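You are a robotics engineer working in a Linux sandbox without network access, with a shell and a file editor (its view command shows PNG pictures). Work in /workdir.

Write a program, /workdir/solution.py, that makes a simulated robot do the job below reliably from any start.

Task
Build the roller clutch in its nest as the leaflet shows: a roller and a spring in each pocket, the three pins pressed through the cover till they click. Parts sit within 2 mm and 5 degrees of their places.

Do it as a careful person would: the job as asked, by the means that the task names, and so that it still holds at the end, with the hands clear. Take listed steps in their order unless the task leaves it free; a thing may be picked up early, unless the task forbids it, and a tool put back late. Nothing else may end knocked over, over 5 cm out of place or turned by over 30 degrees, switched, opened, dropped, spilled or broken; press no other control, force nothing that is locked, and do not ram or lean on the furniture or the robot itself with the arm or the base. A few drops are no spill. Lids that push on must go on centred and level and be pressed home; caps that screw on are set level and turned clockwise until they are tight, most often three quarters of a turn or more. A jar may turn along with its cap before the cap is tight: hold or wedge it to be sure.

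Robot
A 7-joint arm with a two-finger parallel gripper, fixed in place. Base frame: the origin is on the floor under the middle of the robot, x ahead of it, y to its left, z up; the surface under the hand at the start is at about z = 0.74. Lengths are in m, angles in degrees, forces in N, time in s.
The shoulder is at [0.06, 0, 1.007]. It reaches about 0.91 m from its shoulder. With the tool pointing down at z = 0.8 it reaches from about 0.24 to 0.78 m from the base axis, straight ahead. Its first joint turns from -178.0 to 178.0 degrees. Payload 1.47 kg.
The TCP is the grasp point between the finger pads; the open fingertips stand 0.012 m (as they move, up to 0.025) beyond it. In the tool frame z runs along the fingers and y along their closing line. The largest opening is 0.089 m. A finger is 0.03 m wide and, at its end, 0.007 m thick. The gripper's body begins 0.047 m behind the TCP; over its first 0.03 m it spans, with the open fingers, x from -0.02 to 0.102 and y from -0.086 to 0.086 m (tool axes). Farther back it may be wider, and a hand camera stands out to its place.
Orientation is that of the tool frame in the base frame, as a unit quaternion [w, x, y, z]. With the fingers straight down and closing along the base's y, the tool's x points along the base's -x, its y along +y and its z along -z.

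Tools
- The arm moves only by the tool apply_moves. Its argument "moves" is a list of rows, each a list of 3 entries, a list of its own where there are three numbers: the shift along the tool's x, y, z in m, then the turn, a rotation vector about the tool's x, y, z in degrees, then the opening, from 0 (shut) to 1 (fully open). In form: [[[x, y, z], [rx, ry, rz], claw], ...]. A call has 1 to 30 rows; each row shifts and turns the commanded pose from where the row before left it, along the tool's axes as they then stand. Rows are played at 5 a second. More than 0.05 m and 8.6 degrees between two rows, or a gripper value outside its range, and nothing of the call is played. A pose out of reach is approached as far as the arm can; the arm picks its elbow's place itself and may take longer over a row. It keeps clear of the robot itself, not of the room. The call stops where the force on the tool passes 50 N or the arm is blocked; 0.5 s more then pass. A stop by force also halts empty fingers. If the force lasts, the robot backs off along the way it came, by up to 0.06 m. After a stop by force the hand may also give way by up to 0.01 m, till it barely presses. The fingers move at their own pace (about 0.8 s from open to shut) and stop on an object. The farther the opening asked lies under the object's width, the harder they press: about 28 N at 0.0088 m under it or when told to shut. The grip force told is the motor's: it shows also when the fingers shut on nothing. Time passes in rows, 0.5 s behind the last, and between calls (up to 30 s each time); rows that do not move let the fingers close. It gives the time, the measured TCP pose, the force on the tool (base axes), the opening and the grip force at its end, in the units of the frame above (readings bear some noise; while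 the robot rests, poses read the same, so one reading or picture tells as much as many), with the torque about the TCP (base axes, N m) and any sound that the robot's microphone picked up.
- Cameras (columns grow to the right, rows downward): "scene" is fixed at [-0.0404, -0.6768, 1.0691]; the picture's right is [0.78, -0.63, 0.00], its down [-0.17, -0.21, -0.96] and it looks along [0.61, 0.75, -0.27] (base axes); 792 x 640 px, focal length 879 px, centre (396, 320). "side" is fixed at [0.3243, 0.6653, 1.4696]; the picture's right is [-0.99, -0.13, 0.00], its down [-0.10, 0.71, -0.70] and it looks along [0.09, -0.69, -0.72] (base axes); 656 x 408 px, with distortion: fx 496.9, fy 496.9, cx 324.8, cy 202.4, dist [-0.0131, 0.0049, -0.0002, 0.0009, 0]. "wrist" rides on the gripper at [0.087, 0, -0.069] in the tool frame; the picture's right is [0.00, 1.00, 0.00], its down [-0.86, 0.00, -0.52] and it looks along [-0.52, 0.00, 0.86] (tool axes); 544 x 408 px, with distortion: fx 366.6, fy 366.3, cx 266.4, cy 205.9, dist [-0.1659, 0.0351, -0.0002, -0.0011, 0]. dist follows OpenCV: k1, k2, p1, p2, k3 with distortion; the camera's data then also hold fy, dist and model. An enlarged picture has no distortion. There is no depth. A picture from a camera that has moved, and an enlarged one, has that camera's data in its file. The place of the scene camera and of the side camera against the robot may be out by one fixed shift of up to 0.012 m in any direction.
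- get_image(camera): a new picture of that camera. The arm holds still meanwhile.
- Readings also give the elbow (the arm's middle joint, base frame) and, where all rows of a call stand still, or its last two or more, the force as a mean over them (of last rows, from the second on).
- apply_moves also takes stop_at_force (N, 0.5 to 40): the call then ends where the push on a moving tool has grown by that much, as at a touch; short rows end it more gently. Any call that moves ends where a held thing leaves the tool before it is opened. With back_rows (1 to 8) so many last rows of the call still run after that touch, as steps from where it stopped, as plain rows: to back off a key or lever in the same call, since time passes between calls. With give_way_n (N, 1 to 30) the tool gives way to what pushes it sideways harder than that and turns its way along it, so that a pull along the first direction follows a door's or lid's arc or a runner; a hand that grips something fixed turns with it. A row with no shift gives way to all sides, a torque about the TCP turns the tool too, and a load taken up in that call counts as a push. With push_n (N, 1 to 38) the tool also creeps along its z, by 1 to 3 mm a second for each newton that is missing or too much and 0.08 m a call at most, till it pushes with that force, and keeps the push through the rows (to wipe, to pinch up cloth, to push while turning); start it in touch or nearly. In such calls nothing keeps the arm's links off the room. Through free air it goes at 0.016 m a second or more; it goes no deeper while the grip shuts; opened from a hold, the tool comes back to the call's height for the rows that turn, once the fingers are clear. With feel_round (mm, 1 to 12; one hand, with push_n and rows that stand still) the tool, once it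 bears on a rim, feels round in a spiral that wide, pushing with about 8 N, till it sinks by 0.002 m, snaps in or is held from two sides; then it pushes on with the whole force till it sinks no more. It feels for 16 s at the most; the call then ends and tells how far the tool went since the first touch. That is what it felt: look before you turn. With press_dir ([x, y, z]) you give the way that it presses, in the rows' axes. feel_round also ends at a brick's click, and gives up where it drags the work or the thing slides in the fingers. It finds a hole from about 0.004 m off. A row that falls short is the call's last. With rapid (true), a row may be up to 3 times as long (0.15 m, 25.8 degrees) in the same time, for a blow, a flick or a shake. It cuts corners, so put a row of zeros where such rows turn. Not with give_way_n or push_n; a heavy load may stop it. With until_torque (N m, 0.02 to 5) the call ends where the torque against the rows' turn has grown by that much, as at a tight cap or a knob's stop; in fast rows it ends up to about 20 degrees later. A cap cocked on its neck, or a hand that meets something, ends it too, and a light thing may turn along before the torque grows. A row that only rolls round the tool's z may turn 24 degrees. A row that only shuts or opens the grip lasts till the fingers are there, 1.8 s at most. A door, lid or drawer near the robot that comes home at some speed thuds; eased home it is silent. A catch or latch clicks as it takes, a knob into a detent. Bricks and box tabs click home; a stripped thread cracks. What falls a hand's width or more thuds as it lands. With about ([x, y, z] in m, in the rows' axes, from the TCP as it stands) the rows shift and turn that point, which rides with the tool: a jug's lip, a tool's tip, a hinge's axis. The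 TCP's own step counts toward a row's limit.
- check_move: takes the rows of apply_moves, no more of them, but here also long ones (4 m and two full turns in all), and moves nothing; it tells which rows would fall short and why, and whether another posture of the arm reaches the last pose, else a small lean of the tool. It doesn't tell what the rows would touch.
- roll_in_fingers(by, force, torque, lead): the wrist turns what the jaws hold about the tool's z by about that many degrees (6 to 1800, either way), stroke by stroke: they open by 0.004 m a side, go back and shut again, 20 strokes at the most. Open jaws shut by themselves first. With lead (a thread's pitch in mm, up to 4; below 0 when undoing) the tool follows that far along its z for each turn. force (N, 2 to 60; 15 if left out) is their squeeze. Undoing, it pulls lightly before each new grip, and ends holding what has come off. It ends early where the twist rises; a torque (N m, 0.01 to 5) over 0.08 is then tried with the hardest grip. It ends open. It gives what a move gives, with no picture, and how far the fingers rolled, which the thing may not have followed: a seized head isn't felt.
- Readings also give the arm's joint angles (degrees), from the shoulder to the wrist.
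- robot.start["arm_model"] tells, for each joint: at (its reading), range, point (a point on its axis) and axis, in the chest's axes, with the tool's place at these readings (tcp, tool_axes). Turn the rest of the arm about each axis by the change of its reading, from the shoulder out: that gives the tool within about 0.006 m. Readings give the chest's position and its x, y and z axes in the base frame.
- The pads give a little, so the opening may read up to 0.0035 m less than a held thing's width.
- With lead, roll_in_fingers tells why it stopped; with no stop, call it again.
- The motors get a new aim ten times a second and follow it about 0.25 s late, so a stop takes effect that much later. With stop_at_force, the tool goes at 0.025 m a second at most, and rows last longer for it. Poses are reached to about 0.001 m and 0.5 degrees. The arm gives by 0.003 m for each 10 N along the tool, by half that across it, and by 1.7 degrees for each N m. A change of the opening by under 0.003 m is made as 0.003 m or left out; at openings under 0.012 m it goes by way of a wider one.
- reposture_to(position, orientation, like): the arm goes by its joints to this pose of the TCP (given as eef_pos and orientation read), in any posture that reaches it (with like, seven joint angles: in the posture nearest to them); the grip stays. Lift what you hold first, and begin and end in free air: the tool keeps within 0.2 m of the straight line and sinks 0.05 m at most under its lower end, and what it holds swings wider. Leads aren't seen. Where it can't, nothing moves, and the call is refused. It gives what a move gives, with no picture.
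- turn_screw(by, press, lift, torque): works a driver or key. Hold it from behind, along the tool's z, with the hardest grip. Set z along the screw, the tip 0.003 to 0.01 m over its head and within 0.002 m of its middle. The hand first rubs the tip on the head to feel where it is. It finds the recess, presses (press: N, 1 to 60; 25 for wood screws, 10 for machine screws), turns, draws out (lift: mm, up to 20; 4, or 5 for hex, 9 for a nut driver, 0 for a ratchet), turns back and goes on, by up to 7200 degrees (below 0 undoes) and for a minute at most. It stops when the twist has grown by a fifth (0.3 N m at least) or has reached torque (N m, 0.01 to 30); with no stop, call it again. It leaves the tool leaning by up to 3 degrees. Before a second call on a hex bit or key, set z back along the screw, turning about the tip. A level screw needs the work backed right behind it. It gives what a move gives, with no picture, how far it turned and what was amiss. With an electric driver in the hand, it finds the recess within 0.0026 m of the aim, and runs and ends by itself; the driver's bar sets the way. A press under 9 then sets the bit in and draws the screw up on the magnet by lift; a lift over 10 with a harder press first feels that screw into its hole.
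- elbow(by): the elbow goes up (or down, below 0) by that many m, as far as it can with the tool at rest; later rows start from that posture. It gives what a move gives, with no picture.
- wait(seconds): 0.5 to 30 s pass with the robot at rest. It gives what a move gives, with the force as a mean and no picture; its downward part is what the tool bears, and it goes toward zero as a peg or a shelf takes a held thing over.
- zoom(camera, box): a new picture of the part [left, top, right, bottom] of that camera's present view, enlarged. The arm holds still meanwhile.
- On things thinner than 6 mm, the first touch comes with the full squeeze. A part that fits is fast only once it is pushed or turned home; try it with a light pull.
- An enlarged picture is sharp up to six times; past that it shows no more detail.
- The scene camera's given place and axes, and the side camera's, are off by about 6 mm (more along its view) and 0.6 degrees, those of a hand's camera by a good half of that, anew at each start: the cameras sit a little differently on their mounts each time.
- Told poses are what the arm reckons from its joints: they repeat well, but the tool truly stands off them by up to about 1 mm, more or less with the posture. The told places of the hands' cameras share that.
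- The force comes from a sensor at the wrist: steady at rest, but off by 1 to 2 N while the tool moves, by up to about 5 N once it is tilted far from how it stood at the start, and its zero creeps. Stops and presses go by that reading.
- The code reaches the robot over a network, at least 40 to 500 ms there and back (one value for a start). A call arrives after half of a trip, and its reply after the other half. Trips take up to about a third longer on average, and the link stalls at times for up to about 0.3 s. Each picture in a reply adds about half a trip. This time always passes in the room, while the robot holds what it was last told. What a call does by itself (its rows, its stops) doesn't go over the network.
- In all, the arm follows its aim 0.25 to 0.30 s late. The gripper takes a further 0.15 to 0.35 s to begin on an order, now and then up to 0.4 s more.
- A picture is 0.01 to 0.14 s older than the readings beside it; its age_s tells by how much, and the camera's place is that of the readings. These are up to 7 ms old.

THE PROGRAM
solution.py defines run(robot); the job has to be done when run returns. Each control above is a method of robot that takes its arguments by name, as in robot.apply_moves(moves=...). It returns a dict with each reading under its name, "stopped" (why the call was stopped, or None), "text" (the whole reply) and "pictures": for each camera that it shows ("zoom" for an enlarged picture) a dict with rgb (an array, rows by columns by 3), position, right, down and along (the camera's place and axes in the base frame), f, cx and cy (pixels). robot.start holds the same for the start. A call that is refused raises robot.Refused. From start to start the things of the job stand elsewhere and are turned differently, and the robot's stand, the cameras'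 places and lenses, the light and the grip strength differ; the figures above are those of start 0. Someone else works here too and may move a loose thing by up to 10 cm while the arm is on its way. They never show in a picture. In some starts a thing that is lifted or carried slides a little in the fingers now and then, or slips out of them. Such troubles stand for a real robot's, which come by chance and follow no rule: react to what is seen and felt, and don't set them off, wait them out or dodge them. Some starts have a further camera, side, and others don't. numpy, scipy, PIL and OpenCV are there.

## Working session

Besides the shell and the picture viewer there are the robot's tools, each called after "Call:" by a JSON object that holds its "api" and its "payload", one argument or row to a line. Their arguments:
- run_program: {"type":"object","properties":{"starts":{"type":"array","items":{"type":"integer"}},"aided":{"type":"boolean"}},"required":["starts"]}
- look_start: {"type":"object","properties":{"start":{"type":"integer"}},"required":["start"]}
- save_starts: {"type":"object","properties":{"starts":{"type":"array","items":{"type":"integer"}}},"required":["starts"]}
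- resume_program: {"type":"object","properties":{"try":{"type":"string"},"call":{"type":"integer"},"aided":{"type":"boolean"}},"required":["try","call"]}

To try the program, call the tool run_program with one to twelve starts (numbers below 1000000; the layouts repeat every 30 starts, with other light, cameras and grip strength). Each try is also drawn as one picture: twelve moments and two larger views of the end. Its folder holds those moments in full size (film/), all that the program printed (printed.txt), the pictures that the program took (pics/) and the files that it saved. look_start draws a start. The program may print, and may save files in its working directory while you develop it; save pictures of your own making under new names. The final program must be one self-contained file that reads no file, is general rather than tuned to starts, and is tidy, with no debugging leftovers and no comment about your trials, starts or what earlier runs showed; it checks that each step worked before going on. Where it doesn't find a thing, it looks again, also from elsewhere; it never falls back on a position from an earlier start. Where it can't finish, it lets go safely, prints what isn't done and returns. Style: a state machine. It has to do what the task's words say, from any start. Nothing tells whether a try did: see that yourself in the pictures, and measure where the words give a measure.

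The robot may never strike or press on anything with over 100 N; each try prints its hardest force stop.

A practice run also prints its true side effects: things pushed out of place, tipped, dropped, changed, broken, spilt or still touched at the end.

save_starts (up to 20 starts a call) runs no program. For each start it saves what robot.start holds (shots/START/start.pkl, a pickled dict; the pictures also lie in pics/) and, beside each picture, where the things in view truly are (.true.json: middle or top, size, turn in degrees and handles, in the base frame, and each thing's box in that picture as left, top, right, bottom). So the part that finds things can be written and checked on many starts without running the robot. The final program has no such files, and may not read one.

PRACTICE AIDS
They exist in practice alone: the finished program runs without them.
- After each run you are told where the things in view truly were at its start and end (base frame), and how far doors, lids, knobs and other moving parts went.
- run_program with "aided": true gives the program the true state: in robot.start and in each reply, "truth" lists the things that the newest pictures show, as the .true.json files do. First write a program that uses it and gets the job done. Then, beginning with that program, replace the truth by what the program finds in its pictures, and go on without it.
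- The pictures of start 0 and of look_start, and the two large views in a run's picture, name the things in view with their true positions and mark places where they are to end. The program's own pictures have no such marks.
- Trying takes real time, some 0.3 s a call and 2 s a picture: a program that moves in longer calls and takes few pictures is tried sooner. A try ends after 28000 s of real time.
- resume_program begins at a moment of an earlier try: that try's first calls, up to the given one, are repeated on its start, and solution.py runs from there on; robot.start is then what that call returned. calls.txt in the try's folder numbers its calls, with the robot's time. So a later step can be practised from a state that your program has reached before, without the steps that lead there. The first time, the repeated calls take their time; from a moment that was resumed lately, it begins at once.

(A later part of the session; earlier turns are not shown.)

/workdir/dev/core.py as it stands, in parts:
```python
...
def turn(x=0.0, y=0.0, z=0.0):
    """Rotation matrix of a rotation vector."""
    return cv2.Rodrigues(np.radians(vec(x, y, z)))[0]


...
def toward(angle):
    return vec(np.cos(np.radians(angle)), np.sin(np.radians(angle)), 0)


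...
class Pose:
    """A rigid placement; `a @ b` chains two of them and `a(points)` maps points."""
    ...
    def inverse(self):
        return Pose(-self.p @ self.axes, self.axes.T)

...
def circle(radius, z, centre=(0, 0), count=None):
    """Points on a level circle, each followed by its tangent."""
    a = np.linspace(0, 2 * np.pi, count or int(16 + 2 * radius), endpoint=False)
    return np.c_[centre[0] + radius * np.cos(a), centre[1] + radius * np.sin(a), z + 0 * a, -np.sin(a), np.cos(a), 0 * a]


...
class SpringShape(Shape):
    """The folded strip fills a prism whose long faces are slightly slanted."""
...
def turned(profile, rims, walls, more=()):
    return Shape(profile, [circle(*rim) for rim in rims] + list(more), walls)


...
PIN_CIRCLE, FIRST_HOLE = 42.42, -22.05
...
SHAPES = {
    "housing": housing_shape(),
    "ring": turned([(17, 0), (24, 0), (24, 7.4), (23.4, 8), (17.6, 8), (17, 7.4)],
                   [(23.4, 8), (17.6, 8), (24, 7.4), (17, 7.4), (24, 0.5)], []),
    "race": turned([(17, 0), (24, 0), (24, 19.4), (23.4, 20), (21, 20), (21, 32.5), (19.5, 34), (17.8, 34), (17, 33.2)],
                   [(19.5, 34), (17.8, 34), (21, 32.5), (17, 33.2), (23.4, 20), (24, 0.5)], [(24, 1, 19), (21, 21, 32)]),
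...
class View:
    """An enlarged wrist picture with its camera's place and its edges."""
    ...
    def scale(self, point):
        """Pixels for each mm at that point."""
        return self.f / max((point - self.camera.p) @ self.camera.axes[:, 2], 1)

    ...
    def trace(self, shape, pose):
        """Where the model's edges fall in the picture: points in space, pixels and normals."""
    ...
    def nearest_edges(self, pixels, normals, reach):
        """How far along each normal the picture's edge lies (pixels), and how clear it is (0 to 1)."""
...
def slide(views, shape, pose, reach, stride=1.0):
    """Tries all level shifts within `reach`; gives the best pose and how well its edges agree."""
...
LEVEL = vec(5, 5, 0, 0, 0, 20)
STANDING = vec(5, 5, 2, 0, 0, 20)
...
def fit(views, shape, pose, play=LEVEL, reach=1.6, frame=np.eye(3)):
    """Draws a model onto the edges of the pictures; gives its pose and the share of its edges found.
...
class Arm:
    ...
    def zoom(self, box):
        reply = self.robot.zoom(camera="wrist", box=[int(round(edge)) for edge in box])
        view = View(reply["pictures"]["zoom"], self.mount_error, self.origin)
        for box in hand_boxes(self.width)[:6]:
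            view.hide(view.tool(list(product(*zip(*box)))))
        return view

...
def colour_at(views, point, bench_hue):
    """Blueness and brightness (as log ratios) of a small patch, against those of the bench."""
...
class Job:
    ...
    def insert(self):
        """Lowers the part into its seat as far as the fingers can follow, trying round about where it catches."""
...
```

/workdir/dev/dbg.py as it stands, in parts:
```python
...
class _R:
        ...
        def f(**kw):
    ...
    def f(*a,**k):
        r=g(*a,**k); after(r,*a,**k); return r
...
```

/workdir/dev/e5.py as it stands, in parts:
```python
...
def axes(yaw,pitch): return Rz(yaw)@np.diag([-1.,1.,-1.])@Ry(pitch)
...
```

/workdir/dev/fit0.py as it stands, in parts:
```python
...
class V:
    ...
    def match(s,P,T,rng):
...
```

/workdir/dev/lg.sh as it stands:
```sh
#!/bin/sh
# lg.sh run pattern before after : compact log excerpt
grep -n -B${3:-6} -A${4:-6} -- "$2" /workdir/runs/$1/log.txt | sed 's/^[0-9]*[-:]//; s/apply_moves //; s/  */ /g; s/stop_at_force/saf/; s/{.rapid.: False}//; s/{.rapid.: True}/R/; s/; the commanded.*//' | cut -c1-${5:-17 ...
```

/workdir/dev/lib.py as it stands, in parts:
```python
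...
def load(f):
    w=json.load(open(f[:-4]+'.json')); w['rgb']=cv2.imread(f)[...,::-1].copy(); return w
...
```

View /workdir/pics/a.png

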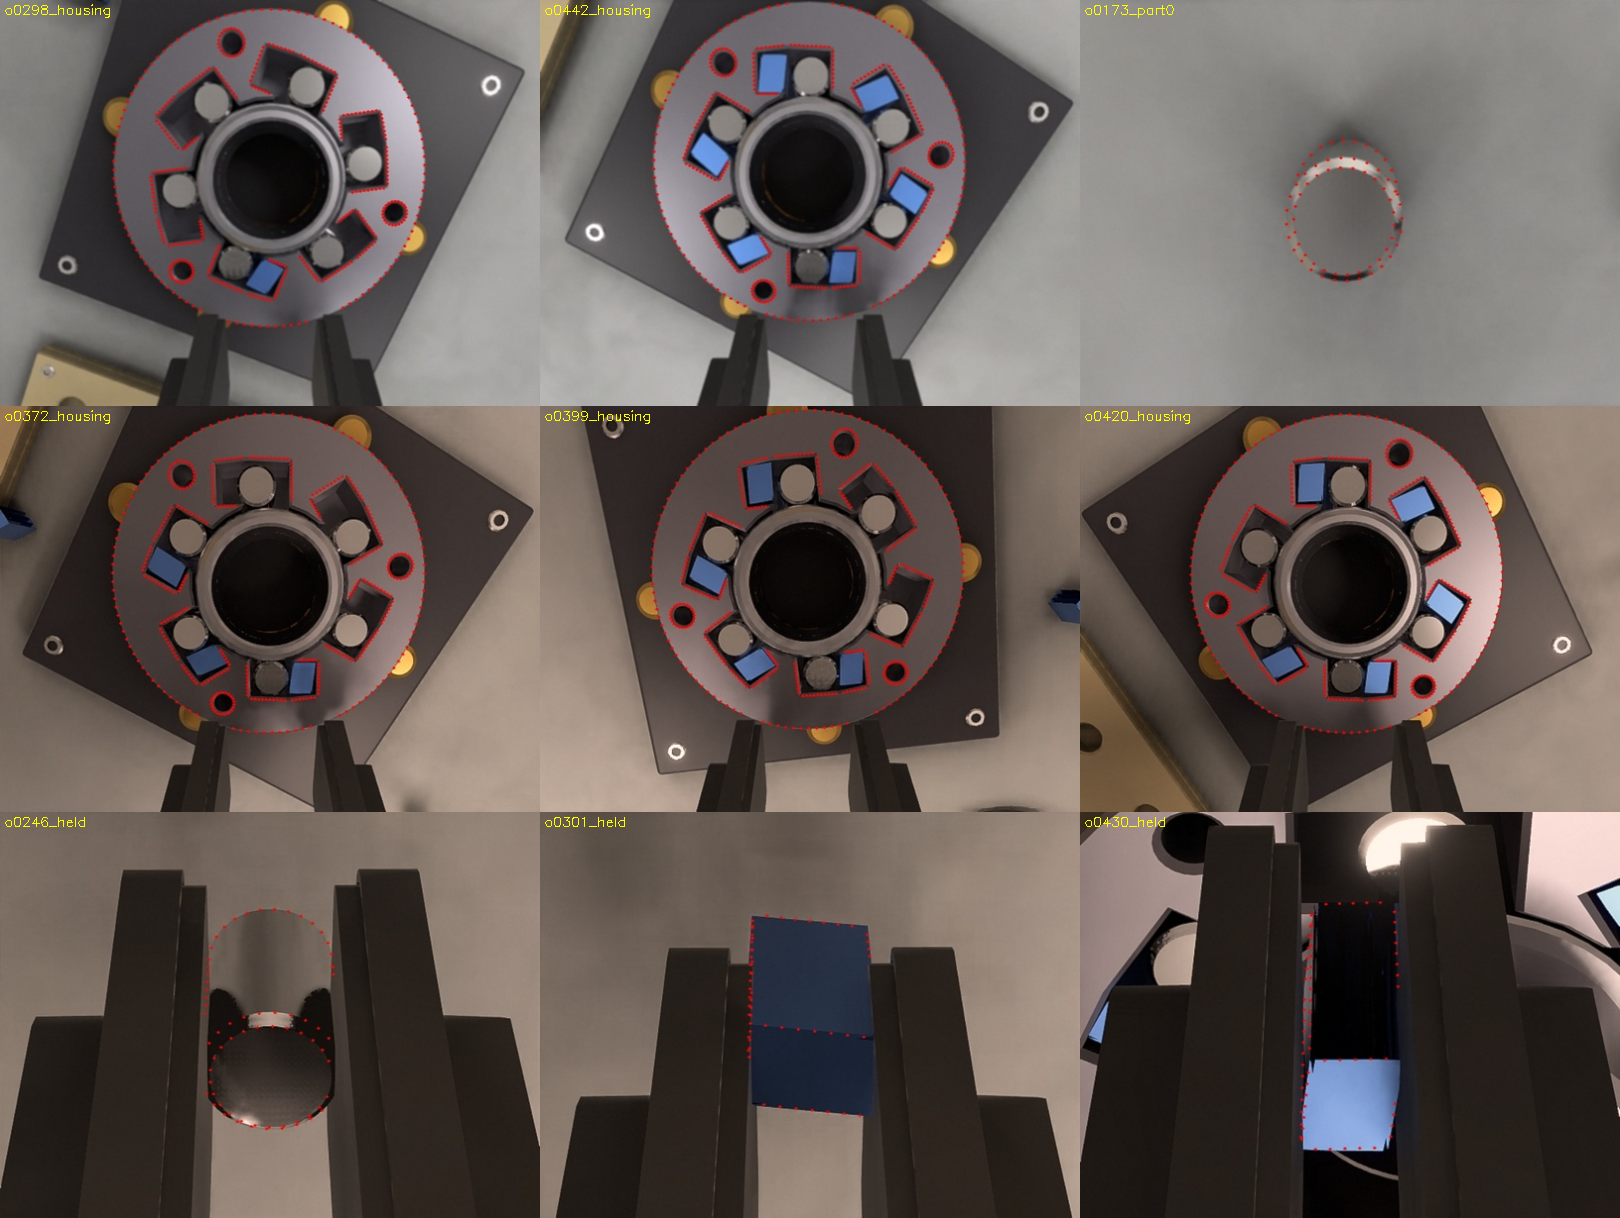

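```bash
cd /workdir && cat > dev/t10.py <<'E'
import sys,re,os; sys.path.insert(0,'dev')
from core import *; from lib import *
run='runs/'+sys.argv[1]
L=open(run+'/log.txt').read()
g=re.search(r'calib \d+ \[(.*?)\] \[(.*?)\] \[(.*?)\] (\S+)',L); f=lambda s:np.array(s.split(),float)
err=Pose(f(g[1]),turn(*f(g[2]))); H=Pose(f(g[3]),turn(z=float(g[4])))
calls=[l.split() for l in open(run+'/calls.txt')]
zs=sorted(int(os.path.basename(f)[:3]) for f in glob.glob(run+'/pics/*zoom.png'))
m=dict(zip([int(c[0]) for c in calls if c[3]=='zoom'],zs))
RT=turned([(0,18),(6,18),(6,18.2),(5.2,19),(0,19)],[],[],[circle(5.2,19,count=40)])
ST=SpringShape(); ST.edges=ST.edges[ST.edges[:,2]>18.9]
for g in re.finditer(r'^check #(\d+) (\w+)',L,re.M):
    if not g[2].startswith(('roller','spring')): continue
    n=min(k for k in m if k>int(g[1])); v=View(load(f'{run}/pics/{m[n]:03d}_zoom.png'),err)
    h,s=fit([v],SHAPES['housing'],slide([v],SHAPES['housing'],H,3,0.6)[0],STANDING,1.0)
    o=[];o2=[]
    for k in range(6):
        P=h@Pose(axes=turn(z=60*k))
        best=max((fit([v],RT,slide([v],RT,P@Pose((30.7,t,24)),1.5,0.5)[0],LEVEL,0.6) for t in (0,2.5,5,7.5,10)),key=lambda x:x[1])
        q=P.inverse()@best[0]; o.append(f'{q.p[0]:.1f},{q.p[1]:4.1f}({best[1]*100:.0f})')
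        if g[2].startswith('spring'):
            p,s=fit([v],ST,slide([v],ST,P@Pose((30.9,11,24)),1.5,0.5)[0],LEVEL,0.8); q=P.inverse()@p
            b=colour_at([v],p((0,0,19)),(0,0))[0]
            o2.append(f'{q.p[0]:.1f},{q.p[1]:4.1f},{q.yaw:.1f}({s*100:.0f})' if b>0.35 else '-')
    print(g[2][:1]+g[2][6:],' '.join(o),'|',' '.join(o2))
E
python3 dev/t10.py 012_start0; python3 dev/t10.py 012_start3
```

```text
r2 30.5,-0.4(43) 28.5, 2.7(22) 28.2,-0.4(21) 29.4,-2.2(19) 28.6, 5.3(27) 31.8,11.0(19) | 
r3 30.8,-0.3(46) 31.0, 0.7(52) 32.9, 9.8(20) 29.3,-2.2(19) 28.4, 5.3(21) 31.9,10.8(18) | 
r4 30.9,-0.5(43) 31.2, 0.8(37) 31.5, 0.9(41) 32.7,11.7(24) 28.8, 4.9(23) 29.9,10.9(17) | 
r5 30.9,-0.3(42) 31.2, 0.8(36) 31.4, 0.8(38) 30.4, 0.5(37) 29.2,-1.3(17) 28.9,-0.6(24) | 
r6 30.8,-0.3(47) 31.1, 0.8(47) 31.4, 1.3(38) 31.3, 0.0(40) 30.2,-0.4(46) 31.8,10.8(19) | 
r7 30.8,-0.5(45) 31.1, 0.9(39) 31.4, 0.7(49) 31.2,-0.0(39) 30.2,-0.5(43) 29.9,-0.6(55) | 
s8 30.7,-0.2(40) 31.1, 1.0(46) 31.4, 0.9(41) 31.3, 0.0(38) 30.3,-0.5(45) 29.8,-0.5(51) | 30.6,11.3,-0.8(40) - - - - -
s9 30.8,-0.2(36) 31.2, 0.9(50) 31.4, 0.7(42) 31.3,-0.1(39) 30.3,-0.6(43) 29.8,-0.6(54) | 30.7,10.4,-2.6(35) 30.7,11.7,1.6(38) - - - -
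s10 31.0,-0.4(36) 31.2, 0.9(38) 31.4, 0.3(54) 31.3,-0.0(39) 30.2,-0.6(44) 29.9,-0.6(52) | 31.0,11.1,-1.6(31) 30.7,11.5,1.6(35) 31.3,11.2,0.5(43) - - -
s11 31.1,-0.3(37) 31.3, 0.8(37) 31.4, 0.3(36) 30.0, 0.9(31) 30.2,-0.4(46) 29.9,-0.4(56) | 30.6,11.2,-3.0(34) 31.0,10.9,-2.3(33) 31.0,11.1,-0.5(44) 31.3,10.4,1.6(38) - -
s12 30.8,-0.1(36) 31.1, 0.8(46) 31.4, 0.3(41) 31.3,-0.2(37) 30.4,-0.6(43) 29.8,-0.6(55) | 30.7,11.2,-1.0(35) 30.7,11.6,1.4(37) 31.0,11.7,1.5(35) 31.2,10.4,2.4(32) 30.4,11.0,1.9(33) -
s13 31.0,-0.7(37) 31.2, 0.6(36) 31.6,-0.0(47) 31.3,-0.5(35) 30.3,-0.8(43) 29.9,-0.9(49) | 31.0,10.7,0.2(30) 30.9,11.1,0.9(36) 31.3,10.8,0.4(43) 31.3, 9.9,1.2(35) 30.8,10.6,1.1(36) 30.4,10.8,-1.8(37)
r2 30.2,-0.6(70) 31.9,10.8(22) 32.0,10.9(20) 32.2,-1.4(22) 29.2,-0.7(19) 29.6,11.0(23) | 
r3 30.1,-0.5(61) 30.5, 0.1(68) 32.2, 9.6(23) 32.1,10.9(20) 28.4, 5.5(27) 29.6,11.0(20) | 
r4 30.1,-0.6(67) 30.5,-0.0(59) 31.2, 0.4(52) 32.1,11.9(19) 28.6, 5.5(22) 32.0,10.9(17) | 
r5 30.2,-0.6(64) 30.5,-0.1(65) 31.0, 0.5(60) 31.2, 1.0(56) 29.3,-0.7(18) 32.0,-1.5(20) | 
r6 30.1,-0.5(64) 30.6, 0.0(64) 31.0, 0.5(68) 31.1, 0.9(69) 30.7,-0.4(65) 32.0,10.9(20) | 
r7 30.1,-0.6(66) 30.5, 0.0(59) 31.2, 0.4(54) 31.1, 1.0(67) 30.7,-0.4(68) 30.5, 3.5(72) | 
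s8 30.2,-0.5(65) 30.5,-0.0(65) 31.0, 0.5(56) 31.2, 1.0(56) 30.7,-0.3(73) 30.5, 3.6(74) | 31.4,11.0,2.5(47) - - - - -
s9 30.1,-0.4(60) 30.6, 0.0(56) 31.0, 0.5(67) 31.1, 0.9(69) 30.7,-0.4(68) 30.5, 3.5(67) | 31.3,11.0,1.3(44) 30.4,10.8,-0.5(38) - - - -
s10 30.2,-0.5(65) 30.6, 0.1(56) 31.2, 0.5(56) 31.1, 1.0(68) 30.7,-0.3(62) 30.5, 3.6(72) | 31.4,10.9,1.9(42) 30.5,10.7,0.1(42) 30.8,11.3,1.1(52) - - -
s11 30.2,-0.5(66) 30.6,-0.0(61) 31.0, 0.5(60) 31.2, 1.0(53) 30.7,-0.3(73) 30.5, 3.6(73) | 31.4,11.0,2.5(46) 30.5,10.6,0.2(42) 30.9,11.3,1.5(49) 30.4,11.4,1.1(49) - -
s12 30.2,-0.4(55) 30.6, 0.1(61) 31.1, 0.5(66) 31.1, 1.0(63) 30.7,-0.4(64) 30.5, 3.5(71) | 31.3,11.0,1.7(44) 30.5,10.8,-0.8(40) 30.9,11.4,1.1(43) 30.5,11.4,0.9(44) 31.4,10.8,1.4(40) -
```

```bash
cd /workdir && for r in 012_start0 012_start3; do echo $r; awk '/^insert/{printf "\n%s ",$3; n=0; on=1; next} /^ *reached/{on=0} on&&/saf|stop_at_force/{match($0,/F\[[^]]*\]/); printf "%s%s ",substr($0,RSTART,RLENGTH),(/stopped/?"S":"")}' runs/$r/log.txt | cut -c1-120 | head -16 | tr '\n' ';'; echo; done; dev/lg.sh 012_start0 '^insert #474' 0 12 150; dev/lg.sh 012_start0 '^insert #453' 0 12 150;  dev/lg.sh 012_start3 '^insert #281' 1 10 150; grep -n 'NOTE\|elbow' runs/012_start3/log.txt | head -8 | cut -c1-200 | sed 's/  */ /g'; grep '#5[0-9] \|#6[0-3] ' runs/012_start3/log.txt | grep '^   #' | sed 's/  */ /g' | cut -c1-150
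```

```text
012_start0
;ring0 F[-0.4, 0.1, -0.3] ;race1 F[-0.8, 0.0, 1.4] ;roller2 F[-0.5, 0.2, -0.1] ;roller3 F[-0.6, 0.4, -0.2] ;roller4 F[-0.1, 0.4, -0.2] ;roller5 F[-0.4, 0.7, -0.3] ;roller6 F[-0.4, 0.2, -0.3] ;roller7 F[-0.2, 0.7, -0.5] ;spring8 F[-0.9, 0.2, 0.0] ;spring9 F[-0.5, -0.2, 0.0] ;spring10 F[-0.7, 0.2, 0.1] ;spring11 F[-0.4, 2.6, 0.4] ;spring12 F[-0.6, 0.0, 0.1] ;spring13 F[-0.5, 0.3, -0.1] ;cover14 F[-0.4, 0.6, -1.2] ;
012_start3
;ring0 F[0.2, 0.2, -0.1] ;race1 F[0.3, 0.2, 0.2] ;roller2 F[0.7, 3.0, 1.2] ;roller3 F[-0.1, -0.1, 0.1] ;roller4 F[-0.1, 0.0, 0.2] ;roller5 F[0.2, 3.0, 1.0] ;roller6 F[0.3, 0.3, 0.1] ;roller7 F[-0.9, 2.4, 0.9] ;spring8 F[0.0, 0.1, 0.6]S F[-0.1, 0.0, 0.6]S F[0.6, 2.4, 0.5] ;spring9 F[0.5, 0.1, 0.6] ;spring10 F[0.3, 0.2, 0.4] ;spring11 F[0.1, 0.4, 1.1]S F[0.0, 0.1, 1.0]S F[0.2, 0.1, 0.6]S F[-0.5, 2.5, 1.2] ;spring12 F[2.5, -0.9, 0.4] ;spring13 F[-0.1, 0.3, 0.6]S F[-0.2, 0.6, 1.0]S F[-0.2, 0.3, 0.8]S F[-0.1, -0.1, 1.0]S F[0.0, 0.1, 0.7]S F[1.0, 0.7, 0.6];spring13 F[-0.1, 0.2, 1.1]S F[-0.2, 0.1, 1.0]S F[-0.2, 0.2, 1.3]S F[0.3, 0.2, 1.2]S F[-0.1, 0.1, 1.1]S F[0.0, -0.1, 1.5];
insert #474 pin15
 #475 t709.8 n3  p[586.1 62.3 95.71] e[ 0.55 -0.22 -0.15] w12.0 F[-0.6, 0.5, -0.2] J[-3, 21, 11, 112, -5, 46, -58] 
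 #476 t713.2 n15 {'saf': 7} p[586.1 63.5 82.51] e[1. 0.74 6.35] w12.0 F[0.0, 0.7, -0.4] J[-3, 22, 11, 113, -5, 45, -57] stopped in row 14: the force o
 #477 t714.8 n3 {} p[585.4 62.6 82.51] e[-0.7 -0.9 0. ] w18.8 F[-0.6, 0.4, 0.1] J[-3, 22, 11, 113, -5, 45, -57] 
 #478 t715.9 n2  p[584.9 63.3 104.11] e[-1.17 -0.23 0.5 ] w18.8 F[-0.6, 0.4, -0.2] J[-3, 19, 11, 113, -5, 47, -58] 
 reached 39.7
press #478 pin15
 #479 t717.5 n3 {} p[584.9 63.3 104.11] e[-1.17 -0.23 0.5 ] w0.0 F[-0.6, 0.4, -0.3] J[-3, 19, 11, 113, -5, 47, -58] 
 #480 t718.6 n2  p[584.3 60.7 104.21] e[-1.18 -1.34 0.6 ] w0.0 F[-0.8, 0.3, -0.2] J[-4, 19, 11, 113, -5, 47, -58] 
 #481 t720.6 n7 {'saf': 30} p[584.7 62. 89.21] e[-0.69 -0.06 1.4 ] w0.0 F[-1.1, 0.8, 3.2] J[-3, 21, 11, 113, -5, 45, -57] 
 #482 t724.7 n17 {'saf': 30} p[585.4 62.3 83.51] e[ 0. 0.25 11.2 ] w0.0 F[-9.7, -0.2, 19.8] J[-3, 22, 11, 113, -6, 44, -57] 
 NOTE 482 {'heard': 'snap'}
 #483 t725.9 n3  p[584.5 61.9 114.11] e[-0.97 -0.15 0.3 ] w0.0 F[-0.5, 0.4, -0.3] J[-4, 18, 11, 112, -4, 48, -58] 
insert #453 cover14
 #454 t676.8 n3  p[568.6 19.6 90.61] e[ 0.2 0.47 -0.28] w55.7 F[-0.8, 0.2, -3.7] J[0, 17, 2, 118, 0, 43, 0] 
 #455 t680.0 n13 {'saf': 7} p[568.4 18.9 74.31] e[0.19 0.27 1.42] w55.7 F[-0.4, 0.6, -1.2] J[0, 19, 2, 119, -1, 41, 0] 
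 #456 t681.6 n3 {} p[568.6 18.8 73.11] e[0.39 0.17 0.22] w62.3 F[-0.6, 0.2, 0.1] J[0, 19, 2, 119, -1, 41, 0] 
 #457 t682.7 n2  p[568. 18.7 98.71] e[-0.23 0.08 -0.08] w62.3 F[-0.6, 0.1, -0.1] J[0, 16, 2, 118, -1, 44, 0] 
 reached 44.4
press #457 cover14
 #458 t684.4 n3 {} p[568. 18.6 98.71] e[-0.23 -0.02 -0.08] w42.4 F[-0.6, 0.2, -0.2] J[0, 16, 2, 118, -1, 44, 0] 
 #459 t685.4 n2  p[568.6 19.6 98.71] e[ 0.09 0.47 -0.08] w42.4 F[-0.5, 0.2, 0.0] J[0, 16, 2, 118, -1, 45, 0] 
 #460 t687.1 n5 {'saf': 6} p[568.4 19.3 88.71] e[-0.02 0.16 -0.48] w42.4 F[-0.6, 0.1, 0.0] J[0, 17, 2, 118, -1, 43, 1] 
 #461 t689.5 n9 {'saf': 6} p[568.8 19.4 85.11] e[0.38 0.26 3.42] w42.4 F[-1.0, 0.2, 0.6] J[0, 18, 2, 118, -1, 43, 1] stopped in row 9: the force on th
 #462 t690.5 n2  p[568.9 19.1 115.11] e[ 0.41 -0.05 -0.1 ] w42.4 F[-0.7, 0.2, -0.1] J[0, 15, 2, 117, 0, 47, 0] 
 proud -0.1 clicks 0
 held exp[-7.48 0. 39.19] dfoot[ 0.76 0.2 -1.66] dmid[ 0.72 0.14 -1.66] rot[-0.36 0.24 0.04] s0.62
insert #281 roller7
 #282 t379.5 n3  p[600.7 138.7 84.19] e[-0.07 0.55 -0.32] w12.0 F[0.2, 0.0, 0.1] J[16, 26, -2, 106, 1, 47, -16] 
 #283 t382.3 n11 {'saf': 7} p[601.1 138.5 70.79] e[0.31 0.91 0.57] w12.0 F[-0.9, 2.4, 0.9] J[16, 27, -2, 106, 1, 45, -16] 
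 #284 t383.7 n3 {} p[601.1 138. 70.59] e[0.31 0.41 0.37] w18.4 F[-0.2, -0.2, -0.1] J[16, 27, -2, 106, 1, 45, -16] 
 #285 t384.7 n2  p[601.1 137.8 91.39] e[0.3 0.22 0.37] w18.4 F[-0.1, 0.0, -0.1] J[16, 25, -2, 105, 1, 48, -16] 
 reached 33.3
press #285 roller7
 #286 t386.5 n3 {} p[601.2 137.9 91.39] e[0.4 0.32 0.37] w0.0 F[0.0, 0.0, 0.1] J[16, 26, -2, 105, 1, 49, -16] 
 #287 t387.5 n2  p[602.1 138. 91.09] e[ 0.68 -0.29 0.08] w0.0 F[0.1, 0.3, 0.2] J[16, 26, -2, 105, 1, 48, -16] 
 #288 t389.7 n8 {'saf': 4} p[601.9 137.8 72.79] e[ 0.48 -0.51 -0.02] w0.0 F[0.3, 0.0, 0.1] J[15, 27, -1, 106, 1, 46, -16] 
 #289 t391.8 n8 {'saf': 4} p[601.8 137.9 68.99] e[ 0.38 -0.41 2.98] w0.0 F[-0.4, 0.2, 0.7] J[15, 28, -1, 106, 1, 45, -16] stopped in row 7: the force 
9: #15 t16.5 elbow n0 {'by': 0.3} p[560.7 48.6 88.2] e[ 0.02 -0.91 -0.33] w26.4 F[-0.4, 0.2, 0.2] J[-41, 22, 39, 122, 24, 40, -106] 
24: #38 t38.8 elbow n0 {'by': 0.3} p[245.2 246.8 259.09] e[ 0.12 0.03 -0.21] w26.4 F[0.2, 0.0, 0.2] J[40, -41, 10, 148, 8, 64, -7] 
 #51 t47.9 apply_moves n5 {'rapid': True} p[ 674.1 -175.4 243.79] e[0.11 0.59 2.5 ] w26.4 F[0.1, -0.2, 0.2] J[-1, 16, -15, 102, 6, 37, -4] 
 #54 t49.8 apply_moves n5 {'rapid': True} p[698.2 24.8 243.49] e[-0.07 0.52 2.19] w26.4 F[-0.2, -0.1, -0.1] J[9, 16, -7, 102, 3, 37, -1] 
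 #57 t51.7 apply_moves n5 {'rapid': True} p[658.5 222.1 242.99] e[-0.27 -0.11 1.65] w26.4 F[0.0, -0.1, 0.1] J[19, 15, 0, 102, 0, 37, 0] 
 #60 t53.5 apply_moves n5 {'rapid': True} p[559.8 397.8 242.29] e[ 0.22 -0.06 0.96] w26.4 F[0.0, 0.1, 0.2] J[33, 16, 5, 102, -2, 37, 2] 
 #63 t69.2 apply_moves n12 {'rapid': True} p[ 384.3 -118.6 95.29] e[-0.42 -0.45 2.04] w26.4 F[-0.2, -0.1, 0.1] J[0, -11, -20, 152, -6, 38, 4] 
```

```bash
cd /workdir && cat > dev/t11.py <<'E'
import sys,re,os; sys.path.insert(0,'dev')
from core import *; from lib import *
run='runs/'+sys.argv[1]
T=open(run+'/log.txt').read(); f=lambda s:np.array(s.split(),float)
g=re.search(r'calib \d+ \[(.*?)\] \[(.*?)\] \[(.*?)\] (\S+)',T)
err=Pose(f(g[1]),turn(*f(g[2]))); H=Pose(f(g[3])*(1,1,0),turn(z=float(g[4]))); org=f(re.search(r'origin \[(.*?)\]',T)[1])
def V(n): return View(load(f'{run}/pics/{n:03d}_zoom.png'),err,org)
calls=[l.split() for l in open(run+'/calls.txt')]
zs=sorted(int(os.path.basename(f)[:3]) for f in glob.glob(run+'/pics/*zoom.png'))
m=dict(zip([int(c[0]) for c in calls if c[3]=='zoom'],zs))
items=[('housing',H,[V(n) for n in zs[3:11]])]
L=[l for l in T.split('\n') if not l.startswith('   #')]
for i,l in enumerate(L):
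    g=re.match(r'  inspect (roller|race|pin) \[(.*?)\] y(\S+) t0 s0.[6-9]',l)
    if g and L[i+2].startswith('pick'):
        n=int(re.search(r'#(\d+)',L[i+2]).group(1)); k=g.group(1); p=f(g[2])-SHAPES[k].middle
        items.append((k,Pose(p,turn(z=float(g.group(3)))),[V(m[n-2]),V(m[n])]))
def corr(v,sh,p):
    pts,px,nr=v.trace(sh,p); sc=v.scale(p(sh.middle)); w=max(0.4*sc,1.5)
    off,cl=v.nearest_edges(px,nr,w)
    return p.inverse()(pts),px+nr*off[:,None],nr,np.sqrt(cl/(1+(2.5*off/w)**2))/sc/np.sqrt(len(pts))
def solve(sel,scale,hz):
    its=[items[i] for i in sel]
    C=[[corr(v,SHAPES[k],fit([v],SHAPES[k],p,STANDING,1.0)[0]) for v in vs] for k,p,vs in its]
    def res(x):
        e=Pose(x[:3],turn(*x[3:6])); out=[x[:3]*0.003,x[3:6]*0.02,x[6:9]*(0.001 if scale else 100)]
        for j,(k,p,vs) in enumerate(its):
            d=x[9+4*j:13+4*j]; q=Pose(p.p*(1,1,0)+d[:3],p.axes@turn(z=d[3])); out.append([d[3]*0.001,d[2]*(100 if hz and j==0 else 1e-4)])
            for v,(loc,px,nr,w) in zip(vs,C[j]):
                if j==0:
                    r=np.hypot(*loc.T[:2]); hole=np.min([np.hypot(*(loc[:,:2]-PIN_CIRCLE*toward(FIRST_HOLE+120*k)[:2]).T) for k in range(3)],0)<4.2
                    s=1+np.where(r>49,x[6],np.where(hole,x[7],x[8]))/100; loc=loc*np.c_[s,s,s*0+1]
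                c=(v.told@e).inverse()(q(loc)); u=c[:,:2]/c[:,2:]*v.f+v.centre
                out.append(((u-px)*nr).sum(1)*w)
        return np.concatenate(out)
    s=least_squares(res,np.zeros(9+4*len(its))); x=s.x
    print('mount',x[:6],'scale% rim/hole/pocket',x[6:9],'cost',round(s.cost,4),' z',x[11::4])
solve([0],0,0); solve([0],1,0); solve([0],1,1); solve(range(len(items)),1,0); solve(range(len(items)),1,1)
E
python3 dev/t11.py 012_start0; python3 dev/t11.py 012_start3; grep 'calib \|origin' runs/012_start3/log.txt;  grep -B2 'housing d' runs/012_start3/log.txt | grep 'housing d' | sed 's/  */ /g' | head -28 | paste - - 
```

```text
mount [ 1.44 -1.55 -0.1   0.02 -0.23 -0.32] scale% rim/hole/pocket [ 0. -0. -0.] cost 0.0992  z [-0.03]
mount [ 1.4  -1.6   0.59  0.05 -0.21 -0.34] scale% rim/hole/pocket [-0.3  -0.44 -0.67] cost 0.088  z [-0.07]
mount [ 1.38 -1.61  0.55  0.04 -0.19 -0.42] scale% rim/hole/pocket [-0.32 -0.45 -0.68] cost 0.0884  z [-0.]
mount [ 1.22 -1.68  0.56  0.02 -0.18 -0.19] scale% rim/hole/pocket [-0.29 -0.41 -0.65] cost 0.1369  z [-0.08 -0.09  1.17  0.01 -0.13  0.9   0.89  0.59  0.27  0.68  0.3 ]
mount [ 1.22 -1.67  0.49  0.01 -0.18 -0.19] scale% rim/hole/pocket [-0.29 -0.41 -0.65] cost 0.1375  z [-0.   -0.02  1.23  0.07 -0.07  0.96  0.95  0.65  0.33  0.74  0.36]
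mount [-0.46 -2.09 -2.73 -0.65 -0.47  0.98] scale% rim/hole/pocket [-0.  0. -0.] cost 0.1784  z [-0.17]
mount [-0.49 -2.31 -1.45 -0.63 -0.45  0.95] scale% rim/hole/pocket [-0.78 -0.76 -0.8 ] cost 0.1759  z [-0.24]
mount [-0.49 -2.2  -2.45 -0.68 -0.44  0.89] scale% rim/hole/pocket [-0.3  -0.27 -0.3 ] cost 0.1813  z [-0.]
mount [-0.06 -2.13 -1.35 -0.56 -0.43  0.13] scale% rim/hole/pocket [-0.81 -0.8  -0.82] cost 0.2894  z [-0.25 -0.6  -1.83 -0.27  0.08 -0.27  0.6  -0.79 -2.04]
mount [-0.06 -1.98 -2.4  -0.6  -0.43  0.13] scale% rim/hole/pocket [-0.3  -0.28 -0.3 ] cost 0.2955  z [-0.    0.41 -0.88  0.72  1.08  0.73  1.64  0.2  -1.04]
  calib 8 [-0.66 -1.49 -2.73] [-0.45 -0.23  0.15] [569.19 119.84   0.21] 90.08375878818411 0.21524410460111026
  origin [  0.     0.   740.31]
 housing d[-0.2 -0.07 -0.6 ] yaw-0.07 s0.83	 housing d[0.25 0.11 0.4 ] yaw0.08 s0.78
 housing d[-0.28 -0.26 -0.32] yaw-0.09 s0.85	 housing d[0.47 0.25 0.33] yaw0.08 s0.79
 housing d[-0.45 -0.51 0.39] yaw-0.00 s0.78	 housing d[0.25 0.41 0.2 ] yaw-0.03 s0.73
 housing d[-0.01 -0.17 -0.02] yaw-0.01 s0.76	 housing d[-0.06 0.29 0.26] yaw0.06 s0.77
 housing d[-0.06 -0.21 -0.06] yaw-0.11 s0.76	 housing d[0.37 0.15 0.37] yaw0.12 s0.73
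 housing d[-0.43 0.16 0.07] yaw-0.06 s0.71	 housing d[ 0.04 -0.07 -0.22] yaw-0.00 s0.69
 housing d[-0.52 -0.09 0.19] yaw0.08 s0.58	 housing d[0.55 0.01 0.01] yaw-0.03 s0.75
 housing d[-0.65 -0.47 -0.04] yaw-0.08 s0.79	 housing d[1.08 0.4 0.19] yaw0.00 s0.68
 housing d[-0.42 -0.35 0.58] yaw0.02 s0.75	 housing d[ 0.06 0.47 -0.15] yaw-0.04 s0.66
 housing d[ 0.08 -0.31 0.05] yaw0.03 s0.77	 housing d[-0.07 0.29 0.11] yaw0.06 s0.72
 housing d[-0.04 0.31 0.08] yaw-0.06 s0.72	 housing d[ 0.1 -0.25 0.32] yaw0.05 s0.69
 housing d[-0.33 -0.09 0.11] yaw-0.03 s0.75	 housing d[0.39 0.17 0.08] yaw0.03 s0.66
 housing d[-0.69 -0.06 -0.09] yaw0.03 s0.62	 housing d[0.72 0.07 0. ] yaw-0.01 s0.72
 housing d[-1.08 -0.55 -0.12] yaw-0.06 s0.84	 housing d[ 0.37 0.1 -0.01] yaw0.03 s0.84
```

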